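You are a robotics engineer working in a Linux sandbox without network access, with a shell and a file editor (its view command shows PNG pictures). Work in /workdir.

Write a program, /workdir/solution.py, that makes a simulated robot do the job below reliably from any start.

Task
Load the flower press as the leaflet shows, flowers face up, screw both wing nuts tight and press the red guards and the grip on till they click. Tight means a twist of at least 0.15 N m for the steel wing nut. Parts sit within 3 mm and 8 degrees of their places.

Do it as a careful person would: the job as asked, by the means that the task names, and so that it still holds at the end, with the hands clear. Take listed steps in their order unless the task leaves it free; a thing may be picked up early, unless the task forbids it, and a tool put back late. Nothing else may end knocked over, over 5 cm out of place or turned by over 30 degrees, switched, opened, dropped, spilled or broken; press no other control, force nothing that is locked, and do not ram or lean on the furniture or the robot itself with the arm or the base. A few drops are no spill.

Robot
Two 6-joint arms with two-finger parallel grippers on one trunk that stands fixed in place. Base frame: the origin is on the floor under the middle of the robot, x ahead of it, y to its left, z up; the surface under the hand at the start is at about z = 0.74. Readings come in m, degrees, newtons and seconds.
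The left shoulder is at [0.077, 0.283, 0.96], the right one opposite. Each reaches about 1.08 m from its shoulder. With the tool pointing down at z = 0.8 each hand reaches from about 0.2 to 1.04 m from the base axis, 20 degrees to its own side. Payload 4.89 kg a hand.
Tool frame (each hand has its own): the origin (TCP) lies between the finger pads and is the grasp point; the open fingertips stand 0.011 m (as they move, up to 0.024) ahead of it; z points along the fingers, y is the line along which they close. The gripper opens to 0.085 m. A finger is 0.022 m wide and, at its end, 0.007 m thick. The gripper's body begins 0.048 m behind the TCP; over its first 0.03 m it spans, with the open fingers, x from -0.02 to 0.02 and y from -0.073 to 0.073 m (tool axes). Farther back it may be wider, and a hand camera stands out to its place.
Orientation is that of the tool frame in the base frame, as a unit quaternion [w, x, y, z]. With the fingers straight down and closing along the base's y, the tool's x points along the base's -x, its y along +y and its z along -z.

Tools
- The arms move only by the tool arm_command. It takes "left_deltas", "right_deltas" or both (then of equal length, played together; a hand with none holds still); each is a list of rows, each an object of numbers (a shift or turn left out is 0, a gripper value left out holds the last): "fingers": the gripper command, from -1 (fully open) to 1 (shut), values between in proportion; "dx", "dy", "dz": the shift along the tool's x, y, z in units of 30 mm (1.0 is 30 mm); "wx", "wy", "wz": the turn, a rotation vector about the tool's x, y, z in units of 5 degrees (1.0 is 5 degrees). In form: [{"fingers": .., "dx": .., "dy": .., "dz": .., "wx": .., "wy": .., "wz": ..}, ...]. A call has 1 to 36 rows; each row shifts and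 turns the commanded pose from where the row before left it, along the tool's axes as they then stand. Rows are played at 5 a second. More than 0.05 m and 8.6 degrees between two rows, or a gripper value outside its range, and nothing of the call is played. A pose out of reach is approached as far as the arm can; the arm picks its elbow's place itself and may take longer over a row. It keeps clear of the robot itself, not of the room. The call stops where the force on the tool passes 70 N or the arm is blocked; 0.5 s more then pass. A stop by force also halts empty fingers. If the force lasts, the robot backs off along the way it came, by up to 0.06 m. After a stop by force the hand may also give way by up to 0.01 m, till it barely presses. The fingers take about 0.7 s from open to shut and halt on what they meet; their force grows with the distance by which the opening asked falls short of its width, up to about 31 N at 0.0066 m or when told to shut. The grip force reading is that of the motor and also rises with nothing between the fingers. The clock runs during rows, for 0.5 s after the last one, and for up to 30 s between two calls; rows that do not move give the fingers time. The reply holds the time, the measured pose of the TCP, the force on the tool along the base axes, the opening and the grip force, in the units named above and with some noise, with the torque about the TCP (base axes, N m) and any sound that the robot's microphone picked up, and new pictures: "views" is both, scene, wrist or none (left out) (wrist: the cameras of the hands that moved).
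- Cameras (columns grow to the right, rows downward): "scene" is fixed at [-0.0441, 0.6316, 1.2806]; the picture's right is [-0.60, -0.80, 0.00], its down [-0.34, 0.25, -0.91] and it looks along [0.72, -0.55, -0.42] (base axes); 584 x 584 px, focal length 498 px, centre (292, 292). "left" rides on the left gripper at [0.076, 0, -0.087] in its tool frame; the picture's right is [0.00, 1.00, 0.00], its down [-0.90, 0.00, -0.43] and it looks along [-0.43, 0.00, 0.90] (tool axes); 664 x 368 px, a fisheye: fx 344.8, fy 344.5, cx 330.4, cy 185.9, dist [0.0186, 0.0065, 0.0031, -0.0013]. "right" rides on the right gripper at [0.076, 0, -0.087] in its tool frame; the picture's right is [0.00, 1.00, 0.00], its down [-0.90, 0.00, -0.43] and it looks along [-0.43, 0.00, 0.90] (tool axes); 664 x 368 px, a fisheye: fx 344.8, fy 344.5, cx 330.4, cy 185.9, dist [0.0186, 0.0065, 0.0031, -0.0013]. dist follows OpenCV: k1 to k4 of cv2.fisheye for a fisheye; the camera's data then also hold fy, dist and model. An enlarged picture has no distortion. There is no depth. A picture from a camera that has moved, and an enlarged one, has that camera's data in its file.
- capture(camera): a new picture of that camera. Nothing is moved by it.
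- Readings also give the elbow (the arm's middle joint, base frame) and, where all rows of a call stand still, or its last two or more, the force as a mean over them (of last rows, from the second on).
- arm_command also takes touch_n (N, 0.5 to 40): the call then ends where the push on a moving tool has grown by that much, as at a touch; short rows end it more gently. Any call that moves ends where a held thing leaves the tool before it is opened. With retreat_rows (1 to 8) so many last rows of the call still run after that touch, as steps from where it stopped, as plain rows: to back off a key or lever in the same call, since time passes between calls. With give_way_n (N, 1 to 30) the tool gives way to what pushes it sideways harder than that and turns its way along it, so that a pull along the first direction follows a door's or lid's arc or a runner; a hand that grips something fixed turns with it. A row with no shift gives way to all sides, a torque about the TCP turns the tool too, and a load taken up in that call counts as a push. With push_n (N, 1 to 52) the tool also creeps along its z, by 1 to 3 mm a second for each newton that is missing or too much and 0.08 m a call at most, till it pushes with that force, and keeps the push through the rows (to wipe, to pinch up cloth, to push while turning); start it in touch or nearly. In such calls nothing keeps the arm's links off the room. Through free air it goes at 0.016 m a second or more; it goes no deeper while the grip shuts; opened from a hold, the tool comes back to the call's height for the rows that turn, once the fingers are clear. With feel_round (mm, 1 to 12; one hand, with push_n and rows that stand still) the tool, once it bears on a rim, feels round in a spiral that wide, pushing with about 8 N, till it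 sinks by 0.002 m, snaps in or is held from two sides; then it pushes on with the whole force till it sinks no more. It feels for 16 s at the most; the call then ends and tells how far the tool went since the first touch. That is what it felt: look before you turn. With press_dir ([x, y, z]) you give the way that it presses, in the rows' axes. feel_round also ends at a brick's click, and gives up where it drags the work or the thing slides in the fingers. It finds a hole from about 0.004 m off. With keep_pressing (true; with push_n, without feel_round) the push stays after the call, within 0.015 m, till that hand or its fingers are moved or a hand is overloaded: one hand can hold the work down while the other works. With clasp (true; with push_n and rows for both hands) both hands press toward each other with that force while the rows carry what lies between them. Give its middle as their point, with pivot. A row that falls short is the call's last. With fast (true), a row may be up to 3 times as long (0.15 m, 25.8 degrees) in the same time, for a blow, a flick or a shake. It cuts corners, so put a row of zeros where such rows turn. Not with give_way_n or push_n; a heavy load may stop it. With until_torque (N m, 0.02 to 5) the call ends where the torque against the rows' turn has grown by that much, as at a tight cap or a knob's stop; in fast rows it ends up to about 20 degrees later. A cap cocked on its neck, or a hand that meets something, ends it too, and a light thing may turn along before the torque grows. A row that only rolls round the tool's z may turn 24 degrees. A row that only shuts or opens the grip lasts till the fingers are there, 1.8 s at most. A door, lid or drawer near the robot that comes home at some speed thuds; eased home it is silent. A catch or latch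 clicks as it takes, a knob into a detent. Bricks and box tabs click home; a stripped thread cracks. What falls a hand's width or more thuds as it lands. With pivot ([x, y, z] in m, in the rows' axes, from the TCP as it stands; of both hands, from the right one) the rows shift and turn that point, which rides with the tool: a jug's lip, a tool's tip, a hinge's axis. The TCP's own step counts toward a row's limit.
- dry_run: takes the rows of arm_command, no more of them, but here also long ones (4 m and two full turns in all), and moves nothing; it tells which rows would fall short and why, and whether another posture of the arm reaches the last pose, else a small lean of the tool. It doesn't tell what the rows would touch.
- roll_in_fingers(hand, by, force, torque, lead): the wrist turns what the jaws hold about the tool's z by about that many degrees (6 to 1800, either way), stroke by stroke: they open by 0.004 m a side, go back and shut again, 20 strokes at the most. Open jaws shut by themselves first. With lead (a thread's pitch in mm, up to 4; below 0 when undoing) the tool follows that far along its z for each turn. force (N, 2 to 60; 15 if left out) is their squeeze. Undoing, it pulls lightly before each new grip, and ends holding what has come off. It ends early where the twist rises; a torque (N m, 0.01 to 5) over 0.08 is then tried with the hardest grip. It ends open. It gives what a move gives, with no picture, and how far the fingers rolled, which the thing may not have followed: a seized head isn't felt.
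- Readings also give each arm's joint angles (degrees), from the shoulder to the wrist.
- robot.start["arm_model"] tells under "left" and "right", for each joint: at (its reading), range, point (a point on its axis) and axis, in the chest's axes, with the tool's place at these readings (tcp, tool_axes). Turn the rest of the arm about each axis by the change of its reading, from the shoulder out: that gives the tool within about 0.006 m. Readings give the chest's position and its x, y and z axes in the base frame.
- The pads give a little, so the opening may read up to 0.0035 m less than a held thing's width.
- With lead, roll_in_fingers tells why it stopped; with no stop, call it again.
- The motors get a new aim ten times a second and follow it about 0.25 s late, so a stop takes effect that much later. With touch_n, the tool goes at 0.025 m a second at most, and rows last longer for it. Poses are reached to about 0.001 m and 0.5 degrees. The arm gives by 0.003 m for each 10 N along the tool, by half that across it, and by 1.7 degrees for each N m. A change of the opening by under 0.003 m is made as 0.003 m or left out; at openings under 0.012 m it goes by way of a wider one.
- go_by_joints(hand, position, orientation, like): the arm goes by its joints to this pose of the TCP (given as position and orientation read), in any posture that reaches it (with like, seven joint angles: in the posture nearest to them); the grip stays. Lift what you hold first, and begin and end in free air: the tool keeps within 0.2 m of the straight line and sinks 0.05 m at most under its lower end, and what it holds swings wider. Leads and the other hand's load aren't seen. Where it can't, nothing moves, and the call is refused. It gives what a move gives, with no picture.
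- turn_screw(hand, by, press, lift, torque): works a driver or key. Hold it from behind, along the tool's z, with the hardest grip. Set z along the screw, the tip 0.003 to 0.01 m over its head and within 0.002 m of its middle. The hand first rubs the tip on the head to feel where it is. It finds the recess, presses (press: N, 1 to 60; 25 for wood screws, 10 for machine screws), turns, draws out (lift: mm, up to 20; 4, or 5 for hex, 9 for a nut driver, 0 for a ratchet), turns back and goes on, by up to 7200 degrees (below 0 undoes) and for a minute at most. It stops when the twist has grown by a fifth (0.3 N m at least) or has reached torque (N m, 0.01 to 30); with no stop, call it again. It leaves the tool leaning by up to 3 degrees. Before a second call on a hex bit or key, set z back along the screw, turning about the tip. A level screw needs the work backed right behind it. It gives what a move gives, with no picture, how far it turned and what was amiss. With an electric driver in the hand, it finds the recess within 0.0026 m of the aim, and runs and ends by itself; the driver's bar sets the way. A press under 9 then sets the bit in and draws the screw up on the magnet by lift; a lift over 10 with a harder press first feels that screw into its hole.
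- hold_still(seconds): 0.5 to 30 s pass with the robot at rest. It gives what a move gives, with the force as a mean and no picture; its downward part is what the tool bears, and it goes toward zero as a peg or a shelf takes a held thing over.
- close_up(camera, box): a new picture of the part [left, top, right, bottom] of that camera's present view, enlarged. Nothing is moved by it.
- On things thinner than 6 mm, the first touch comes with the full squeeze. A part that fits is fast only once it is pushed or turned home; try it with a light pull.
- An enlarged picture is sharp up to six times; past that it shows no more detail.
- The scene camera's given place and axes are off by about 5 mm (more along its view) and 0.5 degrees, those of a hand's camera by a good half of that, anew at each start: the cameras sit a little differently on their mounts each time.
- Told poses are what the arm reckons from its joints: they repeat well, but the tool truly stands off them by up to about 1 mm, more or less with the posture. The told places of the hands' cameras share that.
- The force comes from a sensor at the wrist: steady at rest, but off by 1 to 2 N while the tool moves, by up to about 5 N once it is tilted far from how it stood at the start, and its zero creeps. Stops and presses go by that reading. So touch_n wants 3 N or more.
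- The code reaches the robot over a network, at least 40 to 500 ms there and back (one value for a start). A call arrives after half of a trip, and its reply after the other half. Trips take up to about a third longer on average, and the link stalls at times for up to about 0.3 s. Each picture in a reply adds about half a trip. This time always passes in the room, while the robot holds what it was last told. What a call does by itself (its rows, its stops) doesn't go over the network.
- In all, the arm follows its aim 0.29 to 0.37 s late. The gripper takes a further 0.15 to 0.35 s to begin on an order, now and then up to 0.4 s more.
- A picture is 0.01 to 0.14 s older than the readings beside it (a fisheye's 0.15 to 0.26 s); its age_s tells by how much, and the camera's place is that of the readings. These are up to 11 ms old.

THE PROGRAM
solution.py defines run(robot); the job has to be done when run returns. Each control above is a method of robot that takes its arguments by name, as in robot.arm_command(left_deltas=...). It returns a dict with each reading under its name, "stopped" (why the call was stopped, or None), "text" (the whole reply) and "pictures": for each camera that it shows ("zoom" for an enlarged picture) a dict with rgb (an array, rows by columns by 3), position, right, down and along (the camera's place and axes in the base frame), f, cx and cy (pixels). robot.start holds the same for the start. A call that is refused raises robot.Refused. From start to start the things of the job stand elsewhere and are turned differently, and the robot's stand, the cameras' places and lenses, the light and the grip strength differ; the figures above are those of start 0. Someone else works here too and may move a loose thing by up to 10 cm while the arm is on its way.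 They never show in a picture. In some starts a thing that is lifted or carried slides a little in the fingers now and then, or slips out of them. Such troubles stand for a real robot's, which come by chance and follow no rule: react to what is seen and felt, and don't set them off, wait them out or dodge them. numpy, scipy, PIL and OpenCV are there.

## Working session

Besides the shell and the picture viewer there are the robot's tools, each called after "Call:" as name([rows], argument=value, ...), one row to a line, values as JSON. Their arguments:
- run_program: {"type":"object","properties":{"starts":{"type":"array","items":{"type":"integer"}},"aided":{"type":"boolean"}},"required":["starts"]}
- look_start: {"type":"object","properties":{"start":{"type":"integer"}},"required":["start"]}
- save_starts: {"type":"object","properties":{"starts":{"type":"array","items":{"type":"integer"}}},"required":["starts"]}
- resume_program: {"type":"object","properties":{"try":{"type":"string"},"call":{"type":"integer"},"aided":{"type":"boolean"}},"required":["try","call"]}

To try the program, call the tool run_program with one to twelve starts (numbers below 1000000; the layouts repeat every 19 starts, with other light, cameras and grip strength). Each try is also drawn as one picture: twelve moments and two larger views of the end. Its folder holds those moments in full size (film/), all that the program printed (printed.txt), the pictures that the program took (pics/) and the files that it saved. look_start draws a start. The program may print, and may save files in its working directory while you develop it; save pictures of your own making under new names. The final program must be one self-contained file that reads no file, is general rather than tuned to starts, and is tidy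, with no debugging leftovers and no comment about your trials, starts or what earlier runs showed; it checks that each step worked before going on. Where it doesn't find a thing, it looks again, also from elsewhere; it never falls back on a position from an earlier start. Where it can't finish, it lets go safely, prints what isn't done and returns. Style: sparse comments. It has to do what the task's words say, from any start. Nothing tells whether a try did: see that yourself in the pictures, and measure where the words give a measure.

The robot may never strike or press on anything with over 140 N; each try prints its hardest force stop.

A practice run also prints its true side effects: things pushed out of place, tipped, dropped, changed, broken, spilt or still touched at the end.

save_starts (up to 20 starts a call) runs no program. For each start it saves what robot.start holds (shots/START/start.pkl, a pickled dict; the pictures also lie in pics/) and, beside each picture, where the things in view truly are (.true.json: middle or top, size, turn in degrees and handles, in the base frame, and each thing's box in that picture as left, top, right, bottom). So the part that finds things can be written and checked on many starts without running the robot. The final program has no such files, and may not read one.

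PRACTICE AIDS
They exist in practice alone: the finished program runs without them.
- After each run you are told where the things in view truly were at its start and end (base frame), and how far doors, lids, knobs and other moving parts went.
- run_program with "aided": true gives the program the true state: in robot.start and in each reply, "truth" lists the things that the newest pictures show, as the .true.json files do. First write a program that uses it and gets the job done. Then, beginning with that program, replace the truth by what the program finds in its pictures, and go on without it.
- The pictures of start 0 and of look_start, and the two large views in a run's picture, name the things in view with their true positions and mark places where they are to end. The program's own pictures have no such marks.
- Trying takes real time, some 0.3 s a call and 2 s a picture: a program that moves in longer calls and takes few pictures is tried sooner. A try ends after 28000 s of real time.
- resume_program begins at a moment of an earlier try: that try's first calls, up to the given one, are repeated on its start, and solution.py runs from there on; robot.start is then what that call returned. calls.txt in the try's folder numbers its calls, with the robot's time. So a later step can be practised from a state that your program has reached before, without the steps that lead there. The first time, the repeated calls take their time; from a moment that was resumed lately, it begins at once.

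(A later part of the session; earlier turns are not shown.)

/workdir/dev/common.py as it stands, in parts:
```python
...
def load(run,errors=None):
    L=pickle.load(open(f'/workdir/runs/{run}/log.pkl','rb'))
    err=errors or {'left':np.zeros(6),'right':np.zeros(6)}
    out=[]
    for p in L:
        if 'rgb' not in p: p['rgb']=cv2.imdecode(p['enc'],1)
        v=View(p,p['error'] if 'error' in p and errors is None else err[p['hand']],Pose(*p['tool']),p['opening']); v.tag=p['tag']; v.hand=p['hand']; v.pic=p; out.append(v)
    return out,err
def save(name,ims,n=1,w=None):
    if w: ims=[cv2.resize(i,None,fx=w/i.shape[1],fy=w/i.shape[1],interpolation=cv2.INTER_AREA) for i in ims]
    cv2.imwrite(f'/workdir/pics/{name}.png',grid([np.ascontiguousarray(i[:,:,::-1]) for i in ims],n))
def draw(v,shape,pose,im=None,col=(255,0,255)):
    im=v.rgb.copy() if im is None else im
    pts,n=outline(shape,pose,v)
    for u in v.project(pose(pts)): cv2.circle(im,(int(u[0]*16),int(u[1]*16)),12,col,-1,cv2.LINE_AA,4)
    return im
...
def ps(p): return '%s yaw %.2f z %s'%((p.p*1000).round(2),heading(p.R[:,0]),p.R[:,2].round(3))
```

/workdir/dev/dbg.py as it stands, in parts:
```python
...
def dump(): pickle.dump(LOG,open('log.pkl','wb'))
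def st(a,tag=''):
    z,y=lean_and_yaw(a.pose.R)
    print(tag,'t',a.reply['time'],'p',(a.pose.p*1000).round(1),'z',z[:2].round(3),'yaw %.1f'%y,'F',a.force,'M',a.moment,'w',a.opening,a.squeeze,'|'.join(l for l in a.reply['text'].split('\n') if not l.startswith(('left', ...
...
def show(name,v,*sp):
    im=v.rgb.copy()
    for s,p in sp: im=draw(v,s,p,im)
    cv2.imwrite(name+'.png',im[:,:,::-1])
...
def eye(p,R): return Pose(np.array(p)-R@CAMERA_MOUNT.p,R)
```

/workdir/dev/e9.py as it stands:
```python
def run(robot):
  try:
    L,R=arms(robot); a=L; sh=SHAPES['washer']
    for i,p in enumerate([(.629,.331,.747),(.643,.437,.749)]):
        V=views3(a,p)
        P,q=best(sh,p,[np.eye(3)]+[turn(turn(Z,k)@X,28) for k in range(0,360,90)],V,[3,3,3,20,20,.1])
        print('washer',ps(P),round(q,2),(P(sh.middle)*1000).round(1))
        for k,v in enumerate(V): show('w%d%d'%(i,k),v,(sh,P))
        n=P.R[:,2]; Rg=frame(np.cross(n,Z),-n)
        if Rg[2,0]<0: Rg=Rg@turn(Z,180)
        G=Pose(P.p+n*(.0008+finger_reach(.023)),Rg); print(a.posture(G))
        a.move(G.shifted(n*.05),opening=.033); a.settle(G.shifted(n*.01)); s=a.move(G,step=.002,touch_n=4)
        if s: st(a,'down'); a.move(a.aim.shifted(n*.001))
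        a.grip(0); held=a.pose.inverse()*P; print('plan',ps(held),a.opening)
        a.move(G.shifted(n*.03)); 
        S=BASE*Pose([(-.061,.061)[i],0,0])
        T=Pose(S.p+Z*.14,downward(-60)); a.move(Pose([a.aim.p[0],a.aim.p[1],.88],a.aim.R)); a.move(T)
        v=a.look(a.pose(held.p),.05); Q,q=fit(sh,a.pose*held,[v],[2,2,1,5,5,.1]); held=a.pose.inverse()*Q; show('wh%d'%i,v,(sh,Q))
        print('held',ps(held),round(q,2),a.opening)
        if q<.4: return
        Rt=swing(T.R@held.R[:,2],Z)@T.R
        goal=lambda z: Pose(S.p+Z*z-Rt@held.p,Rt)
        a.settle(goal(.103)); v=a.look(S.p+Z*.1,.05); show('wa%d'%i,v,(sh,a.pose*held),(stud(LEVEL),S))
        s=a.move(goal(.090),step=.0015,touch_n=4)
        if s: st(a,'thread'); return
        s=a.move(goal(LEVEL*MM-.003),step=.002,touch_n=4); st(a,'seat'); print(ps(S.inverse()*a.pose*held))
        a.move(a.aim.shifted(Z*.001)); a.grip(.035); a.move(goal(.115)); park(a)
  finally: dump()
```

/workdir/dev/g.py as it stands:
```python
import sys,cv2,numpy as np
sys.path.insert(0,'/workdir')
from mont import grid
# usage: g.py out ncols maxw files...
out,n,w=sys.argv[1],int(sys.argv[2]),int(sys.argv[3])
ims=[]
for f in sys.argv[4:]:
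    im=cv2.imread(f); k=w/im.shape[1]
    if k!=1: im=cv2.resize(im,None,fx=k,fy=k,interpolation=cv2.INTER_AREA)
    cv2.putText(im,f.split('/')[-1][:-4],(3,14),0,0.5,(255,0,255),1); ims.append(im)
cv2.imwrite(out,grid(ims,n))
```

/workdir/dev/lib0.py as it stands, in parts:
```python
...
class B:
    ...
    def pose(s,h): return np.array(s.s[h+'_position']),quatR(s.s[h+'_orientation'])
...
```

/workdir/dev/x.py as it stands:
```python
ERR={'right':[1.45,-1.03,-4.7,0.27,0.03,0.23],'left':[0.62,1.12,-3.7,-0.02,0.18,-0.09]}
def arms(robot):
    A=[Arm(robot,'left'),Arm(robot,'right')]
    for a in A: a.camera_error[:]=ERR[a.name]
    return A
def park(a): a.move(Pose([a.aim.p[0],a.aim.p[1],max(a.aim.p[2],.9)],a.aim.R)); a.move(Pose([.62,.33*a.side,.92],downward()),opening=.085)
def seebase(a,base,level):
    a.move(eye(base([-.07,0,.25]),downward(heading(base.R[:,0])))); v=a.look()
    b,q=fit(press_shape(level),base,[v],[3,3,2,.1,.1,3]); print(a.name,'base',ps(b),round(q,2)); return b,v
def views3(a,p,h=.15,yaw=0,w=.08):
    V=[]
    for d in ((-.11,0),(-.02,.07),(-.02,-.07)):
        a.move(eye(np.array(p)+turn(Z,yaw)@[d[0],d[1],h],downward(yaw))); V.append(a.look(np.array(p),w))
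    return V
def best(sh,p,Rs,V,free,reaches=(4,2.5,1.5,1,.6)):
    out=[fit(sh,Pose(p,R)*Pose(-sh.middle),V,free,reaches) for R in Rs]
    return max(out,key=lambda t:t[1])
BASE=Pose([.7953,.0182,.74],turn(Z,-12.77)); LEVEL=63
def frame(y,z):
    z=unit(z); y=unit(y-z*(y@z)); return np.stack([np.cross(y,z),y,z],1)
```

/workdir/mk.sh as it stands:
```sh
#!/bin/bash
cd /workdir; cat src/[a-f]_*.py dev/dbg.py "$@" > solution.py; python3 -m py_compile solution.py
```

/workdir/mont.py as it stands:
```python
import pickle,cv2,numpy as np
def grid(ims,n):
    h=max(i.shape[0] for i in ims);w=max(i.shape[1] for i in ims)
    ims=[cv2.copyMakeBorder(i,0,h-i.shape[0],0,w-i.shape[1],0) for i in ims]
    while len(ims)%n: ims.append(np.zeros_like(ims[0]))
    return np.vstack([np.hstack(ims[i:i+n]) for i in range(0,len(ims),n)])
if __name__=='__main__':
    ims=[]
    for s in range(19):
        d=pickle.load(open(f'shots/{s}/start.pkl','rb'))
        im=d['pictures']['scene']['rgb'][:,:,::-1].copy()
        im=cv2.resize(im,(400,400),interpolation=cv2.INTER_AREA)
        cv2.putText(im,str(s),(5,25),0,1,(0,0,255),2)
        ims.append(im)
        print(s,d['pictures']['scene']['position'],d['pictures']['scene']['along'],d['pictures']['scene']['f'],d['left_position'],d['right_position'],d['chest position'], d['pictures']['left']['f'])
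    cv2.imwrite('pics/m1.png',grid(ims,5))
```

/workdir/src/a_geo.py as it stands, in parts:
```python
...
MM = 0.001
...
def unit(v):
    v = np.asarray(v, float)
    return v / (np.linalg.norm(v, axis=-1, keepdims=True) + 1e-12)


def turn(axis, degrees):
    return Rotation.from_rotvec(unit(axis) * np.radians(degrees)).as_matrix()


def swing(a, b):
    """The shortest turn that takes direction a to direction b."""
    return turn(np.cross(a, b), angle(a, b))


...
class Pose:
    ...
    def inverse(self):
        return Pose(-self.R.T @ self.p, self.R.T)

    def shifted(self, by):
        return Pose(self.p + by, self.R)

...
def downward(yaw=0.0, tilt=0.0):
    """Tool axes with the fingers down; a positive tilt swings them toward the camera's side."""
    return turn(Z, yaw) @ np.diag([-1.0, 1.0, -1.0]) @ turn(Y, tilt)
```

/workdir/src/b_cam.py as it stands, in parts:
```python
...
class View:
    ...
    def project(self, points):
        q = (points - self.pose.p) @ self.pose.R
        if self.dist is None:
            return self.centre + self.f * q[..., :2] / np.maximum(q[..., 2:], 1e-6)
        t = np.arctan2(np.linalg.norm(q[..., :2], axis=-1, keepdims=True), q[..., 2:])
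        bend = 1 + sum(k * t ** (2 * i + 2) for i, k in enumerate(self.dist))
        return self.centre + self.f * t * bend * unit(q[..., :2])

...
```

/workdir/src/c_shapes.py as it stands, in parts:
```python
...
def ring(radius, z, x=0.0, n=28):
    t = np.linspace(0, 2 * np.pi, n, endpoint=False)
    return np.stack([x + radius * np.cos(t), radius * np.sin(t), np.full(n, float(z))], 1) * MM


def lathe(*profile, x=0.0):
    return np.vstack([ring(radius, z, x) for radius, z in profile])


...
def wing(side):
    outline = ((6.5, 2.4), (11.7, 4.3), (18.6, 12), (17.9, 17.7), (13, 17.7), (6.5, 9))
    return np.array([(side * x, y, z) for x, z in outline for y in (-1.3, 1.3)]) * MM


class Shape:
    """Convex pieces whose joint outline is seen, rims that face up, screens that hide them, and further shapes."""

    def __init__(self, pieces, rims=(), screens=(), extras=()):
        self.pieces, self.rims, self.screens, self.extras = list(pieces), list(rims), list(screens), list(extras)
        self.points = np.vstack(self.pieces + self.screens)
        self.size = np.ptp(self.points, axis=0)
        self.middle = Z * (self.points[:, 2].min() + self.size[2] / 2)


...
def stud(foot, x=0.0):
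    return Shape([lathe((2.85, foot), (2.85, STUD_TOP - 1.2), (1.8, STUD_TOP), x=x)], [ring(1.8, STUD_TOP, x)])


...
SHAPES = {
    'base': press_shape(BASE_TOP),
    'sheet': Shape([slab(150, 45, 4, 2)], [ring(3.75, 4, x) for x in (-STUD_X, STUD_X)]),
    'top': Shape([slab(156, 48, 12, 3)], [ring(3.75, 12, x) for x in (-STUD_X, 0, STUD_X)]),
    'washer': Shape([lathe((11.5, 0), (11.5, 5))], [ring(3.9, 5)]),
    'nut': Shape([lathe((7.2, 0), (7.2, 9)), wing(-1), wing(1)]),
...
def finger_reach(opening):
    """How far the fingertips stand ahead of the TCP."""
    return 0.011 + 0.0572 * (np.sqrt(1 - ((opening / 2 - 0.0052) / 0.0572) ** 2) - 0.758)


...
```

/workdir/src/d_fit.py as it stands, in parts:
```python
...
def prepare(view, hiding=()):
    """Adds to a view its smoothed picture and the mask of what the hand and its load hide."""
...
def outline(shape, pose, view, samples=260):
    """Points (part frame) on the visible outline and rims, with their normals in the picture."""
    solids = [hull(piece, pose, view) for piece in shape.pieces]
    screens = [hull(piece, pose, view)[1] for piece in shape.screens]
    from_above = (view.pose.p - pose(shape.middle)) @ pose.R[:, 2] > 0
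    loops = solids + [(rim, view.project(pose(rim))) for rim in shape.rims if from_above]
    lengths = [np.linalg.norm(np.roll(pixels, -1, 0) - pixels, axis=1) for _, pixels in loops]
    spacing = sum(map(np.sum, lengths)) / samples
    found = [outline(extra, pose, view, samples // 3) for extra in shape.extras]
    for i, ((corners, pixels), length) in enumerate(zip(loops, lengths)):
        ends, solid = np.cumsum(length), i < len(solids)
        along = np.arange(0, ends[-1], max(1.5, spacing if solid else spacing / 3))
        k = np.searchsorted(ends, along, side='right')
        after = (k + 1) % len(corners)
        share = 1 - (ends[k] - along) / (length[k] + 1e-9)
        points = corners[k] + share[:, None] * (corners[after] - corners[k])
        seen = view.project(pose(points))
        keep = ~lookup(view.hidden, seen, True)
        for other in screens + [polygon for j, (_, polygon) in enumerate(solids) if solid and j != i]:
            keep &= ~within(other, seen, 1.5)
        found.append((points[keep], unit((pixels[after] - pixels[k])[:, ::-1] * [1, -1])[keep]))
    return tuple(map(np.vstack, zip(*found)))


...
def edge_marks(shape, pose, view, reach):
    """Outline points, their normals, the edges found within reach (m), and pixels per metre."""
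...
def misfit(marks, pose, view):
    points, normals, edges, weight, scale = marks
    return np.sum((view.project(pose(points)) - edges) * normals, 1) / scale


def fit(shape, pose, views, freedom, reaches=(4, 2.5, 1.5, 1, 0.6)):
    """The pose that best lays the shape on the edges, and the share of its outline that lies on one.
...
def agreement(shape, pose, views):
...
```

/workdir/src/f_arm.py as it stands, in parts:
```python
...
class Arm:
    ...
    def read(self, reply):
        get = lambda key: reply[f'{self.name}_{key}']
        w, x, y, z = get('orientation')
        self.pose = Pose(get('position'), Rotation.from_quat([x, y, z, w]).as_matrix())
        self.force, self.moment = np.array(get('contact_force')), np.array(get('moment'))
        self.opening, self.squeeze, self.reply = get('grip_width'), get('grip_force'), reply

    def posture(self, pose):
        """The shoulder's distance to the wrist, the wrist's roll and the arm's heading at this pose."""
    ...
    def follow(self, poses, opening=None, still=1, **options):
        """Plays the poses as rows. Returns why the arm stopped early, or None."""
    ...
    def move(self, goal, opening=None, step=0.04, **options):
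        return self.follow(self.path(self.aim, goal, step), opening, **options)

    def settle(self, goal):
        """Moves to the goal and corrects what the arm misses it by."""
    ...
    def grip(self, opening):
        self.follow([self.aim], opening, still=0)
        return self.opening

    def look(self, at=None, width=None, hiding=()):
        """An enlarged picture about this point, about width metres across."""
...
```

```bash
cd /workdir && python3 dev/g.py pics/a.png 4 330 runs/015_start1/w0*.png runs/015_start1/wh0.png; cat runs/015_start1/calls.txt | tail -18 | tr '\n' ';'; ls runs/015_start1/film
```

```text
270 358.9 s arm_command;271 360.3 s arm_command;272 360.4 s close_up;273 362.0 s arm_command;274 362.0 s close_up;275 363.8 s arm_command;276 363.8 s close_up;277 369.5 s arm_command;278 370.6 s arm_command;279 371.6 s arm_command;280 372.7 s arm_command;281 373.8 s arm_command;282 375.8 s arm_command;283 377.3 s arm_command;284 378.3 s arm_command;285 379.7 s arm_command;286 383.6 s arm_command;287 383.7 s close_up;00_238s.png
01_251s.png
02_265s.png
03_280s.png
04_295s.png
05_311s.png
06_311s.png
07_328s.png
08_345s.png
09_364s.png
10_384s.png
11_384s.png
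```

View /workdir/pics/a.png

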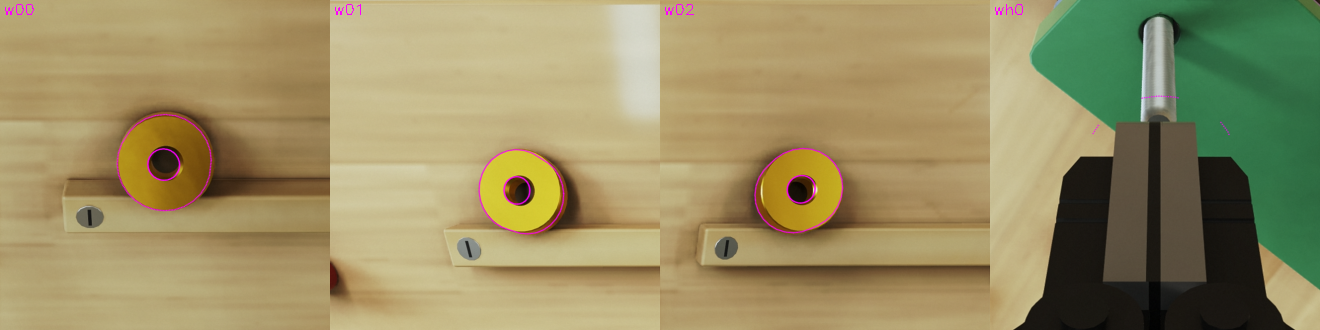

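```bash
cd /workdir && cat > dev/e10.py <<'EOF'
def run(robot):
  try:
    L,R=arms(robot)
    for k,(a,p) in enumerate([(L,(.629,.331,.747)),(L,(.643,.437,.749)),(L,(.6675,.2505,.748)),(R,(.647,-.176,.747)),(R,(.647,-.42,.747)),(R,(.632,-.33,.752)),(R,(.658,-.004,.752))]):
        p=np.array(p)
        for yaw,d in ((-70,.15),(-70,.03),(0,.03),(0,.15),(70,.15),(70,.03)):
            a.move(eye(p+turn(Z,yaw)@[-d,0,.15 if k<6 else .21],downward(yaw))); a.look(p,.07)
    park(L); park(R)
  finally: dump()
EOF
./mk.sh dev/x.py dev/e10.py
```

```text
(no output)
```

Call:
resume_program(try="runs/014_start1", call=270, aided=true)

```text
start 1: the program ran to its end; ended at 469 s after 88 calls; force stops 0; side effects: none; picture: runs/016_start1/film.png
truly, at the start (base frame, m): flower press base middle [0.796, 0.019, 0.79], turned -13.0 degrees; corrugated divider middle [0.797, 0.131, 0.752], turned -2.0 degrees; flower blotter middle [0.78, -0.36, 0.752], turned -3.0 degrees; corrugated divider middle [0.794, 0.22, 0.752], turned 0.0 degrees; flower blotter middle [0.766, -0.188, 0.752], turned -13.0 degrees; corrugated divider middle [0.766, 0.283, 0.752], turned 0.0 degrees; flower blotter middle [0.762, -0.279, 0.752], turned 2.0 degrees; corrugated divider middle [0.762, 0.359, 0.752], turned -3.0 degrees; flower blotter middle [0.779, -0.46, 0.752], turned 21.0 degrees; corrugated divider middle [0.8, 0.449, 0.752], turned -11.0 degrees; flower press top middle [0.879, -0.143, 0.752], turned -42.0 degrees; thick washer middle [0.629, 0.331, 0.747], turned -90.0 degrees; thick washer middle [0.643, 0.437, 0.749], turned -85.0 degrees; steel wing nut middle [0.647, -0.176, 0.747], turned 57.0 degrees; steel wing nut middle [0.647, -0.42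, 0.747], turned -74.0 degrees; stud guard middle [0.766, -0.07, 0.748], turned -129.0 degrees
truly, at the end (base frame, m): flower press base middle [0.796, 0.019, 0.79], turned -13.0 degrees; corrugated divider middle [0.796, 0.019, 0.758], turned -13.0 degrees; flower blotter middle [0.795, 0.019, 0.762], turned -12.0 degrees; corrugated divider middle [0.796, 0.019, 0.766], turned -12.0 degrees; flower blotter middle [0.796, 0.019, 0.77], turned -13.0 degrees; corrugated divider middle [0.796, 0.019, 0.773], turned -12.0 degrees; flower blotter middle [0.796, 0.019, 0.777], turned -13.0 degrees; corrugated divider middle [0.796, 0.02, 0.781], turned -13.0 degrees; flower blotter middle [0.796, 0.019, 0.785], turned -13.0 degrees; corrugated divider middle [0.796, 0.018, 0.789], turned -12.0 degrees; flower press top middle [0.796, 0.019, 0.797], turned -12.0 degrees; thick washer middle [0.629, 0.331, 0.747], turned -90.0 degrees; thick washer middle [0.643, 0.437, 0.749], turned -85.0 degrees; steel wing nut middle [0.647, -0.176, 0.747], turned 57.0 degrees; steel wing nut middle [0.647, -0.42, 0.747], turned -74.0 degrees; stud guard middle [0.766, -0.07, 0.748], turned -129.0 degrees
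```

```bash
cd /workdir && cat > /tmp/v.py <<'EOF'
exec(open('/workdir/dev/common.py').read())
V,_=load('016_start1')
ims=[V[i*6+j].rgb[120:544,120:544] for i in (0,1,2,3,4,5) for j in (0,1,3,4)]
save('a',ims,8,190)
EOF
python3 /tmp/v.py
```

```text
(no output)
```

View /workdir/pics/a.png

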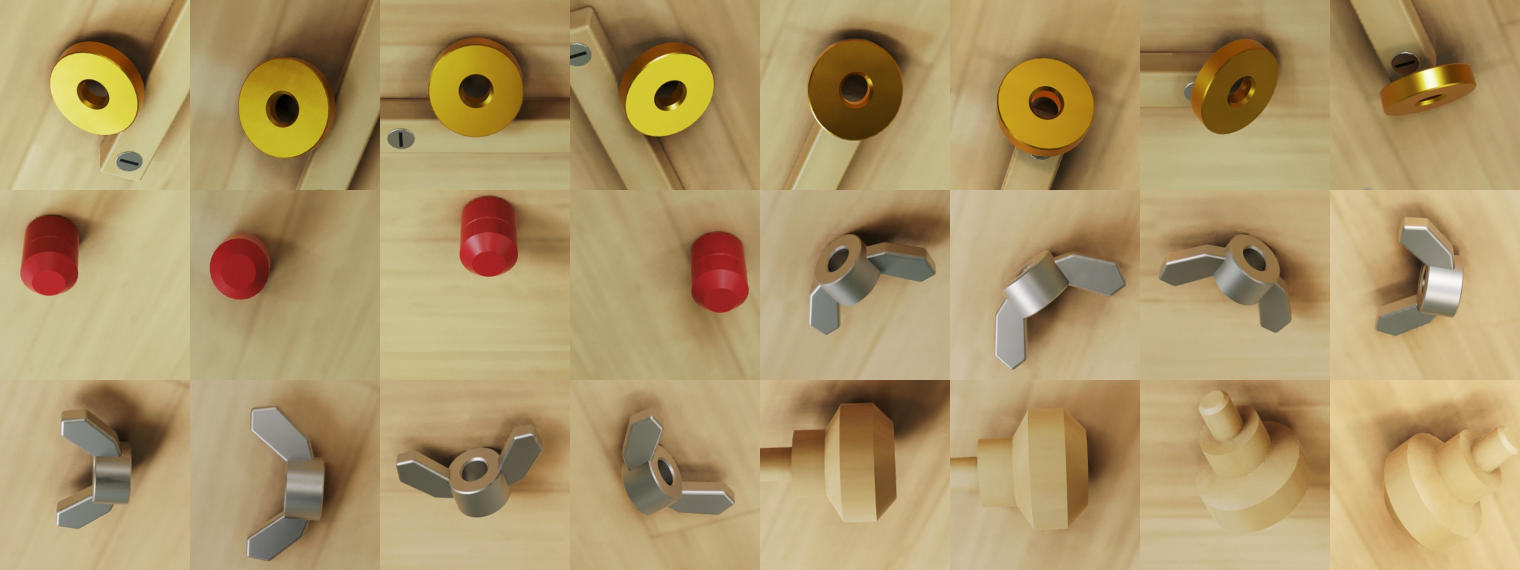

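```bash
cd /workdir && python3 - <<'EOF'
s=open('src/d_fit.py').read()
s=s.replace("""    from_above = (view.pose.p - pose(shape.middle)) @ pose.R[:, 2] > 0
    loops = solids + [(rim, view.project(pose(rim))) for rim in shape.rims if from_above]
""","""    eye = pose.inverse()(view.pose.p)
    loops = solids + [(rim, view.project(pose(rim))) for rim in shape.rims
                      if unit(eye - rim[0])[2] * np.sign(rim[0, 2] - shape.middle[2] + 1e-6) > 0.15]
""")
open('src/d_fit.py','w').write(s)
s=open('src/c_shapes.py').read()
s=s.replace("rims that face up,","rims on its faces,")
open('src/c_shapes.py','w').write(s)
EOF
cat > dev/m3.py <<'EOF'
exec(open('/workdir/dev/common.py').read())
V,_=load('016_start1')
for v in V: prepare(v)
def washer(q): R,H,c,h=q; return Shape([lathe((R-c,0),(R,c),(R,H-c),(R-c,H))],[ring(h,H)])
def guard(q): R,H,r,h,c=q; return Shape([lathe((R-c,0),(R,c),(R,h),(r,H))],[ring(r,H)])
def nut(q):
    R,H,h,t=q[:4]; o=np.reshape(q[4:],(-1,2))
    return Shape([lathe((R,0),(R,H))]+[np.array([(s*x,y,z) for x,z in o for y in (-t,t)])*MM for s in (-1,1)],[ring(h,0),ring(h,H)])
def knob(q):
    r0,z0,r1,z1,R,z2,z3,r4,H=q
    return Shape([lathe((r0-1,0),(r0,1),(r0,z0)),lathe((r1,z0),(r1,z1)),lathe((r1,z1),(R,z2),(R,z3),(r4,H))])
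side=lambda y: turn(Z,y)@turn(X,90)
jobs={'washer':(washer,[11.5,5,.4,4],[(0,(.629,.331,.747),[turn(Y,-22)]),(1,(.643,.437,.749),[turn(X,-37)])]),
 'guard':(guard,[7,16,4,13,.3],[(2,(.671,.2485,.748),[np.eye(3)])]),
 'nut':(nut,[7.2,9,3.2,1.8,6.5,2.4,11.7,4.3,18.6,12,17.9,17.7,13,17.7,6.5,9],[(3,(.647,-.176,.747),[side(y) for y in range(0,360,20)]),(4,(.647,-.42,.747),[side(y) for y in range(0,360,20)])]),
 'grip':(knob,[4,10,8,18,14,22,30.5,9,35],[(5,(.632,-.33,.754),[side(y) for y in range(0,360,20)])])}
def cost(sh,Ps,items):
    c=[]
    for P,(i,_,_) in zip(Ps,items):
        for v in V[i*6:i*6+6]:
            m=edge_marks(sh,P,v,.0008); c.append(np.minimum(np.abs(misfit(m,P,v))/MM,.6))
    return np.concatenate(c).mean()
name=sys.argv[1]; f,q,items=jobs[name]; q=np.array(q,float); sh=f(q); Ps=[]
for i,p,Rs in items:
    P,a=max([fit(sh,Pose(p,R)*Pose(-sh.middle),V[i*6:i*6+6:2],[5,5,5,15,15,15],(6,4,2.5,1.5,1,.6)) for R in Rs],key=lambda t:t[1]); Ps.append(P)
for d in (.4,.3,.2,.2,.1):
    Ps=[fit(sh,P,V[i*6:i*6+6],[2,2,2,5,5,5],(1.2,.8,.6))[0] for P,(i,_,_) in zip(Ps,items)]
    c=cost(sh,Ps,items)
    for k in range(len(q)):
        for s in (d,-d):
            while True:
                t=q.copy(); t[k]+=s; c2=cost(f(t),Ps,items)
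                if c2<c-1e-4: q,c=t,c2
                else: break
    sh=f(q)
print(name,q.round(2),round(c,3))
ims=[]
for P,(i,_,_) in zip(Ps,items):
    print(ps(P),(P(sh.middle)*1000).round(1),'x',P.R[:,0].round(2),agreement(sh,P,V[i*6:i*6+6]))
    ims+=[draw(v,sh,P)[120:544,120:544] for v in V[i*6:i*6+6:2]]
save('m_'+name,ims,6,250)
EOF
(python3 dev/m3.py washer; python3 dev/m3.py guard; python3 dev/m3.py grip) & python3 dev/m3.py nut; wait; python3 - <<'EOF'
import cv2,numpy as np
a=[cv2.imread(f'/workdir/pics/m_{n}.png') for n in ('washer','nut','guard','grip')]
cv2.imwrite('/workdir/pics/a.png',np.vstack([a[0][:,:1500],a[1][:,:1500],np.hstack([a[2][:,:750],a[3][:,:750]])]))
EOF
```

```text
washer [12.1  5.   0.4  4.4] 0.168
[629.36 330.76 744.85] yaw -2.04 z [-0.377  0.001  0.926] [628.4 330.8 747.2] x [ 0.93 -0.03  0.38] 0.8491988689915174
[642.48 435.4  747.51] yaw 3.70 z [-0.071  0.597  0.799] [642.3 436.9 749.5] x [1.   0.06 0.04] 0.6669921875
guard [ 7.  15.3  4.2 13.6  0.9] 0.228
[668.54 253.47 740.64] yaw -0.41 z [-0.073 -0.185  0.98 ] [668.  252.1 748.1] x [ 1.   -0.01  0.07] 0.14447282166812953
nut [ 7.3  8.9  3.1  1.8  6.9  2.4 11.8  4.3 18.6 12.  17.7 17.6 13.4 17.7
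  6.6  9. ] 0.201
[ 639.22 -171.41  748.16] yaw 57.16 z [ 0.84  -0.542 -0.007] [ 646.7 -176.2  748.1] x [0.54 0.84 0.  ] 0.7595691910235952
[ 654.89 -417.54  748.35] yaw -73.37 z [-0.958 -0.286 -0.016] [ 646.4 -420.1  748.2] x [ 0.29 -0.96 -0.01] 0.7928837102511147
grip [ 5.3 10.4  7.6 17.3 14.  22.  30.5  9.3 34.7] 0.26
[ 631.34 -347.27  753.32] yaw 174.12 z [0.102 0.995 0.022] [ 633.1 -330.   753.7] x [-0.99  0.1  -0.03] 0.26095045395241057
```

View /workdir/pics/a.png

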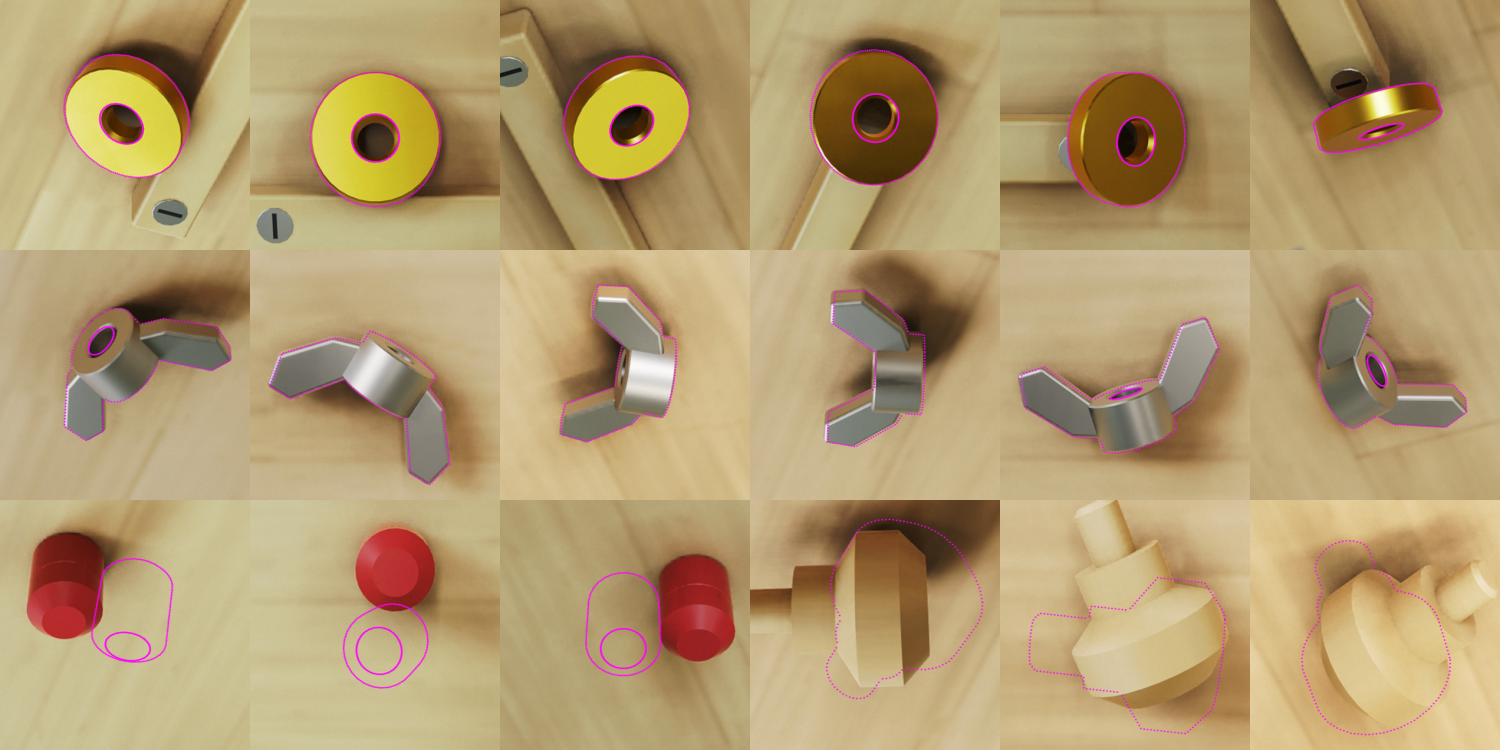

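```bash
cd /workdir && sed -i 's/(2,(.671,.2485,.748)/(2,(.6535,.2535,.748)/; s/(5,(.632,-.33,.754),\[side(y) for y in range(0,360,20)\])/(5,(.625,-.333,.754),[side(y) for y in range(90,140,8)])/' dev/m3.py && (python3 dev/m3.py guard & python3 dev/m3.py grip; wait); python3 - <<'EOF'
import cv2,numpy as np
a=[cv2.imread(f'/workdir/pics/m_{n}.png') for n in ('washer','nut','guard','grip')]
cv2.imwrite('/workdir/pics/a.png',np.hstack([a[2][:,:750],a[3][:,:750]]))
EOF
```

```text
guard [ 6.9 16.   4.  12.9 -0. ] 0.211
[654.03 253.33 740.81] yaw 3.07 z [-0.014  0.009  1.   ] [653.9 253.4 748.8] x [1.   0.05 0.01] 0.7202831029948907
grip [ 3.8 10.   8.  18.3 14.  22.3 30.   9.4 35. ] 0.222
[ 606.04 -335.31  755.19] yaw 112.42 z [0.924 0.382 0.006] [ 622.2 -328.6  755.3] x [-0.38  0.92 -0.08] 0.7270211953014771
```

View /workdir/pics/a.png

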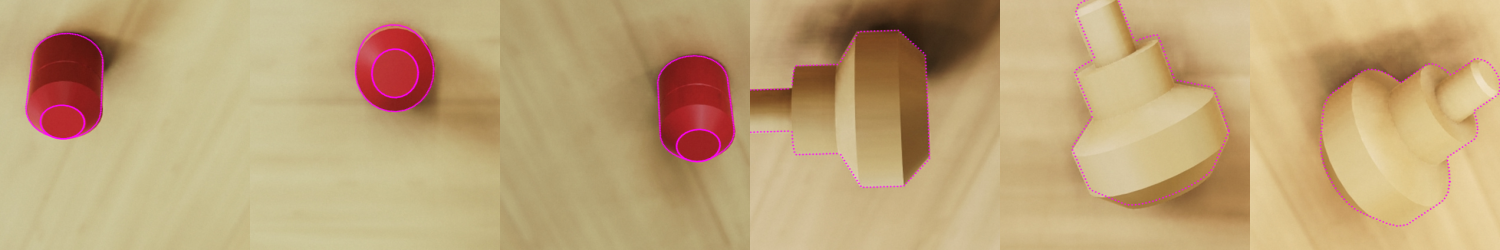

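```bash
cd /workdir && python3 - <<'EOF'
s=open('src/c_shapes.py').read()
a=s.index("    'washer':"); b=s.index("    'block'")
s=s[:a]+"""    'washer': Shape([lathe((11.6, 0), (12, 0.4), (12, 4.6), (11.6, 5))], [ring(4.4, 0), ring(4.4, 5)]),
    'nut': Shape([lathe((7.2, 0), (7.2, 9)), wing(-1), wing(1)], [ring(3.1, 0), ring(3.1, 9)]),
    'guard': Shape([lathe((7, 0), (7, 13), (4, 16))], [ring(4, 16)]),
    'grip': Shape([lathe((3, 0), (3.9, 1), (3.9, 10)), lathe((8, 10), (8, 18.2)),
                   lathe((8, 18.2), (14, 22.2), (14, 30), (9.3, 35))], [ring(9.3, 35)]),
"""+s[b:]
s=s.replace("((6.5, 2.4), (11.7, 4.3), (18.6, 12), (17.9, 17.7), (13, 17.7), (6.5, 9))","((6.8, 2.4), (11.8, 4.3), (18.6, 12), (17.8, 17.7), (13.3, 17.7), (6.6, 9))").replace("(-1.3, 1.3)","(-1.8, 1.8)")
open('src/c_shapes.py','w').write(s)
s=open('dev/e9.py').read()
s=s.replace("s=a.move(G,step=.002,touch_n=4)\n        if s: st(a,'down'); a.move(a.aim.shifted(n*.001))","s=a.move(G.shifted(-n*.004),step=.0015,touch_n=4)\n        st(a,'down'); print('under',(a.pose.inverse()*P).p[2]-finger_reach(.034))\n        if s: a.move(a.aim.shifted(n*.001))").replace('opening=.033','opening=.034').replace('finger_reach(.023)','finger_reach(.024)')
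open('dev/e9.py','w').write(s)
EOF
./mk.sh dev/x.py dev/e9.py
```

```text
(no output)
```

Call:
resume_program(try="runs/014_start1", call=270, aided=true)

```text
start 1: the program ran to its end; ended at 446 s after 54 calls; force stops 0; side effects: none; picture: runs/017_start1/film.png
truly, at the start (base frame, m): flower press base middle [0.796, 0.019, 0.79], turned -13.0 degrees; corrugated divider middle [0.797, 0.131, 0.752], turned -2.0 degrees; flower blotter middle [0.78, -0.36, 0.752], turned -3.0 degrees; corrugated divider middle [0.794, 0.22, 0.752], turned 0.0 degrees; flower blotter middle [0.766, -0.188, 0.752], turned -13.0 degrees; corrugated divider middle [0.766, 0.283, 0.752], turned 0.0 degrees; flower blotter middle [0.762, -0.279, 0.752], turned 2.0 degrees; corrugated divider middle [0.762, 0.359, 0.752], turned -3.0 degrees; flower blotter middle [0.779, -0.46, 0.752], turned 21.0 degrees; corrugated divider middle [0.8, 0.449, 0.752], turned -11.0 degrees; flower press top middle [0.879, -0.143, 0.752], turned -42.0 degrees; thick washer middle [0.629, 0.331, 0.747], turned -90.0 degrees; thick washer middle [0.643, 0.437, 0.749], turned -85.0 degrees; steel wing nut middle [0.647, -0.176, 0.747], turned 57.0 degrees; steel wing nut middle [0.647, -0.42, 0.747], turned -74.0 degrees; stud guard middle [0.766, -0.07, 0.748], turned -129.0 degrees
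truly, at the end (base frame, m): flower press base middle [0.796, 0.019, 0.79], turned -13.0 degrees; corrugated divider middle [0.796, 0.019, 0.758], turned -13.0 degrees; flower blotter middle [0.795, 0.019, 0.762], turned -12.0 degrees; corrugated divider middle [0.797, 0.019, 0.766], turned -12.0 degrees; flower blotter middle [0.796, 0.019, 0.77], turned -13.0 degrees; corrugated divider middle [0.797, 0.019, 0.773], turned -12.0 degrees; flower blotter middle [0.796, 0.019, 0.777], turned -13.0 degrees; corrugated divider middle [0.796, 0.02, 0.781], turned -13.0 degrees; flower blotter middle [0.796, 0.019, 0.785], turned -13.0 degrees; corrugated divider middle [0.797, 0.018, 0.789], turned -12.0 degrees; flower press top middle [0.796, 0.019, 0.797], turned -13.0 degrees; thick washer middle [0.737, 0.032, 0.806], turned 32.0 degrees; thick washer middle [0.855, 0.005, 0.806], turned 120.0 degrees; steel wing nut middle [0.647, -0.176, 0.747], turned 57.0 degrees; steel wing nut middle [0.647, -0.42, 0.747], turned -74.0 degrees; stud guard middle [0.766, -0.07, 0.748], turned -129.0 degrees
washer [629.21 330.68 745.  ] yaw -0.09 z [-0.368  0.025  0.929] 0.86 [628.3 330.7 747.3]
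(np.float64(0.36573015643913453), np.float64(-170.42632493653457), np.float64(6.337349157706365))
down t 375.9 p [620.  331.4 766.2] z [ 0.365 -0.028] yaw 176.2 F [-0.1  0.   0.5] M [-0.05 -0.01  0.03] w 0.0335 0.0 stopped in row 11 (left hand): the force on the tool changed by as much as was asked; the commanded pose now lies on the row's line, as far along as the tool got
under -0.0005012280342086561
plan [5.100e-01 2.000e-02 2.395e+01] yaw -3.46 z [-0.003  0.003 -1.   ] 0.0238
held [ 0.73 -0.38 23.79] yaw -3.46 z [-0.008  0.023 -1.   ] 0.69 0.0238
seat t 396.9 p [737.1  31.1 828.2] z [0.025 0.007] yaw -59.7 F [-0.4  0.3  1. ] M [-0.06 -0.04  0.01] w 0.0238 32.3 stopped in row 16 (left hand): the force on the tool changed by as much as was asked; the commanded pose now lies on the row's line, as far along as the tool got
[ 1.15  0.28 64.41] yaw 136.49 z [-0.    -0.002  1.   ]
washer [642.3  435.51 747.43] yaw 1.98 z [-0.065  0.594  0.802] 0.83 [642.1 437.  749.4]
(np.float64(0.4811913659390613), np.float64(-60.93641403120897), np.float64(30.22990740329215))
down t 418.3 p [641.2 449.1 765.3] z [ 0.07  -0.593] yaw 96.2 F [-1.  -1.1  0.4] M [ 0.05 -0.13  0.1 ] w 0.0338 0.1 stopped in row 11 (left hand): the force on the tool changed by as much as was asked; the commanded pose now lies on the row's line, as far along as the tool got
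under -0.0011349532551582775
plan [ 0.2  -0.21 24.05] yaw -84.82 z [-0.    -0.005 -1.   ] 0.023
held [-0.04 -0.17 23.63] yaw -84.81 z [ 0.011  0.004 -1.   ] 0.66 0.023
seat t 438.6 p [854.4   4.8 827.8] z [0.002 0.011] yaw -59.7 F [-0.3  0.5  1.3] M [-0.06 -0.06  0.02] w 0.023 31.8 stopped in row 16 (left hand): the force on the tool changed by as much as was asked; the commanded pose now lies on the row's line, as far along as the tool got
[-0.52  0.1  64.17] yaw -142.16 z [-0.004 -0.     1.   ]
```

```bash
cd /workdir && cat >> dev/x.py <<'EOF'
side=lambda y: turn(Z,y)@turn(X,90)
def up(a,z=.88): a.move(Pose([a.aim.p[0],a.aim.p[1],max(z,a.aim.p[2])],a.aim.R))
def over(a,G,back=.04,opening=None):
    P=G.shifted(-G.R[:,2]*back); up(a); a.move(Pose([P.p[0],P.p[1],max(.88,P.p[2])],P.R),opening); a.move(P)
EOF
cat > dev/e11.py <<'EOF'
def run(robot):
  try:
    L,R=arms(robot); a=R; sh=SHAPES['nut']
    for i,(p,yaw,th,cam) in enumerate([((.647,-.176,.7472),57,35,1),((.647,-.42,.7472),-74,55,-1)]):
        V=views3(a,p); P,q=best(sh,p,[side(yaw)],V,[3,3,3,8,8,8]); P=P.shifted(Z*(.7472-P(sh.middle)[2]))
        ax=unit(P.R[:,2]*[1,1,0]); t=np.radians(th); z=-np.cos(t)*Z-np.sin(t)*ax; x=cam*(np.cos(t)*ax-np.sin(t)*Z)
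        Rg=frame(np.cross(z,x),z); C=P([0,0,.013])
        # contact point relative to the finger's lowest corner
        dx,dz=(5.5,4.3) if th<45 else (4.5,4.7)
        G=Pose(C-Rg@[cam*(11-dx)*MM,0,finger_reach(.037)-dz*MM],Rg); print(a.posture(G))
        over(a,G,.03,.047); a.settle(G.shifted(Z*.008)); s=a.move(G.shifted(-Z*.003),step=.0015,touch_n=4); st(a,'down'); print((a.pose.p-G.p)*1000)
        if s: a.move(a.aim.shifted(Z*.001))
        a.grip(0); held=a.pose.inverse()*P; print('plan',ps(held),a.opening)
        s=a.move(a.aim.shifted(Z*.05)); print(s)
        Rt=downward(-40,90-th) if cam>0 else downward(20,-(90-th))
        spot=np.array([p[0]-.01,p[1],.74])
        Rt=swing(Rt@held.R[:,2],Z)@Rt
        goal=lambda h: Pose(spot+Z*h-Rt@held.p,Rt)
        print(a.posture(goal(0))); s=a.move(goal(.05)); print(s)
        v=a.look(a.pose(held(sh.middle)),.06); Q,q=fit(sh,a.pose*held,[v],[2,1,2,8,3,3]); held=a.pose.inverse()*Q; show('nh%d'%i,v,(sh,Q)); print('held',ps(held),round(q,2),a.opening)
        Rt=swing(Rt@held.R[:,2],Z)@Rt
        a.move(goal(.008)); s=a.move(goal(-.004),step=.0015,touch_n=4); st(a,'set'); Q=a.pose*held; print(ps(Q))
        a.grip(.05); a.move(a.aim.shifted(Z*.05)); up(a)
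        V=views3(a,Q(sh.middle)); P,q=fit(sh,Q,V,[3,3,3,5,5,8]); print('stands',ps(P),q); show('ns%d'%i,V[0],(sh,P))
    park(a)
  finally: dump()
EOF
./mk.sh dev/x.py dev/e11.py
```

```text
(no output)
```

Call:
resume_program(try="runs/017_start1", call=324, aided=true)

```text
start 1: the program ran to its end; ended at 534 s after 59 calls; force stops 0; side effects: none; picture: runs/018_start1/film.png
truly, at the start (base frame, m): flower press base middle [0.796, 0.019, 0.79], turned -13.0 degrees; corrugated divider middle [0.797, 0.131, 0.752], turned -2.0 degrees; flower blotter middle [0.78, -0.36, 0.752], turned -3.0 degrees; corrugated divider middle [0.794, 0.22, 0.752], turned 0.0 degrees; flower blotter middle [0.766, -0.188, 0.752], turned -13.0 degrees; corrugated divider middle [0.766, 0.283, 0.752], turned 0.0 degrees; flower blotter middle [0.762, -0.279, 0.752], turned 2.0 degrees; corrugated divider middle [0.762, 0.359, 0.752], turned -3.0 degrees; flower blotter middle [0.779, -0.46, 0.752], turned 21.0 degrees; corrugated divider middle [0.8, 0.449, 0.752], turned -11.0 degrees; flower press top middle [0.879, -0.143, 0.752], turned -42.0 degrees; thick washer middle [0.629, 0.331, 0.747], turned -90.0 degrees; thick washer middle [0.643, 0.437, 0.749], turned -85.0 degrees; steel wing nut middle [0.647, -0.176, 0.747], turned 57.0 degrees; steel wing nut middle [0.647, -0.42, 0.747], turned -74.0 degrees; stud guard middle [0.766, -0.07, 0.748], turned -129.0 degrees
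truly, at the end (base frame, m): flower press base middle [0.796, 0.019, 0.79], turned -13.0 degrees; corrugated divider middle [0.796, 0.019, 0.758], turned -13.0 degrees; flower blotter middle [0.795, 0.019, 0.762], turned -12.0 degrees; corrugated divider middle [0.797, 0.019, 0.766], turned -12.0 degrees; flower blotter middle [0.796, 0.019, 0.77], turned -13.0 degrees; corrugated divider middle [0.797, 0.019, 0.773], turned -12.0 degrees; flower blotter middle [0.796, 0.019, 0.777], turned -13.0 degrees; corrugated divider middle [0.796, 0.02, 0.781], turned -13.0 degrees; flower blotter middle [0.796, 0.019, 0.785], turned -13.0 degrees; corrugated divider middle [0.797, 0.018, 0.789], turned -12.0 degrees; flower press top middle [0.796, 0.019, 0.797], turned -13.0 degrees; thick washer middle [0.737, 0.032, 0.806], turned 32.0 degrees; thick washer middle [0.855, 0.005, 0.806], turned 120.0 degrees; steel wing nut middle [0.636, -0.174, 0.749], turned -130.0 degrees; steel wing nut middle [0.637, -0.42, 0.749], turned 110.0 degrees; stud guard middle [0.766, -0.07, 0.748], turned -129.0 degrees
(np.float64(0.6332835940769701), np.float64(-149.98848838686303), np.float64(2.2818374367749126))
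down t 466.0 p [ 655.7 -181.7  764.1] z [-0.48   0.312] yaw 146.9 F [-2.4  0.5  3.6] M [-0.11 -0.22 -0.02] w 0.0472 0.1 
[ 0.34330883  0.41651432 -1.71257666]
plan [-6.37  0.52 25.94] yaw -90.22 z [ 0.831 -0.003 -0.556] 0.0382
None
(np.float64(0.6756828641728129), np.float64(23.299961242921704), np.float64(-2.387215109667288))
None
held [-5.56 -0.9  25.  ] yaw -90.19 z [ 0.828 -0.007 -0.561] 0.59 0.0382
set t 478.2 p [ 651.  -186.1  762. ] z [-0.636  0.527] yaw -40.1 F [-2.4  1.4  1.1] M [-0.21 -0.25 -0.05] w 0.0382 28.2 stopped in row 7 (right hand): the force on the tool changed by as much as was asked; the commanded pose now lies on the row's line, as far along as the tool got
[ 636.91 -175.64  743.32] yaw -130.14 z [-0.003  0.001  1.   ]
stands [ 635.82 -174.59  741.24] yaw -130.28 z [ 0.007 -0.004  1.   ] 0.7575305531864339
(np.float64(0.3183428465135788), np.float64(149.391948666063), np.float64(-29.36034356032136))
down t 508.2 p [ 631.5 -425.1  761.4] z [0.786 0.234] yaw -163.3 F [1.  2.2 1.4] M [-0.06 -0.18 -0.29] w 0.0475 0.6 
[ 0.0960712  -0.69786957 -1.80343762]
plan [ 1.99  0.17 28.79] yaw 90.61 z [-0.564 -0.008 -0.826] 0.0382
None
(np.float64(0.3289709249027072), np.float64(-39.1467183389504), np.float64(-24.4381424038453))
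None
held [ 1.85 -0.28 28.77] yaw 89.64 z [-0.55   0.011 -0.835] 0.72 0.0382
set t 520.8 p [ 623.5 -425.6  766.3] z [0.515 0.192] yaw 20.1 F [ 0.3  1.7 -0.1] M [-0.15 -0.1  -0.14] w 0.0382 31.8 stopped in row 8 (right hand): the force on the tool changed by as much as was asked; the commanded pose now lies on the row's line, as far along as the tool got
[ 636.96 -420.86  741.25] yaw 110.17 z [-0.002  0.007  1.   ]
stands [ 636.8  -420.72  741.05] yaw 110.11 z [-0.006 -0.004  1.   ] 0.7095343544986655
```

```bash
cd /workdir && cat > dev/e12.py <<'EOF'
def run(robot):
  try:
    L,R=arms(robot); a=R; sh=SHAPES['nut']
    P=Pose([.6358,-.1746,.74],turn(Z,-130.3))
    G=Pose(P([0,0,.007+finger_reach(.038)]),downward(-40.3))
    over(a,G,.03,.048); a.settle(G); a.grip(0); held=a.pose.inverse()*P; print('plan',ps(held),a.opening)
    up(a,.89); S=BASE*Pose([-.061,0,0]); T=Pose(S.p+Z*.145,downward(140)); print(a.posture(T)); print(a.move(T))
    v=a.look(a.pose(held(sh.middle)),.06); Q,q=fit(sh,a.pose*held,[v],[2,1,1.5,3,5,3]); held=a.pose.inverse()*Q; show('nh',v,(sh,Q)); print('held',ps(held),round(q,2),a.opening)
    Rt=swing(T.R@held.R[:,2],Z)@T.R
    goal=lambda z: Pose(S.p+Z*z-Rt@held.p,Rt)
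    a.settle(goal(.104)); v=a.look(S.p+Z*.1,.05); show('na',v,(sh,a.pose*held),(stud(LEVEL),S))
    s=a.move(goal(.090),step=.001,touch_n=3); st(a,'touch'); print(ps(S.inverse()*a.pose*held)); v=a.look(S.p+Z*.1,.05); show('nb',v)
    for k in range(6):
        s=a.follow([a.aim*Pose(R=turn(Z,22.5*j)) for j in (1,2)],push_n=4); st(a,'turn'); print('   ',ps(S.inverse()*a.pose*held))
    v=a.look(S.p+Z*.1,.05); show('nc',v)
    s=a.move(a.aim.shifted(Z*.003),step=.001); st(a,'pull')
  finally: dump()
EOF
./mk.sh dev/x.py dev/e12.py
```

```text
(no output)
```

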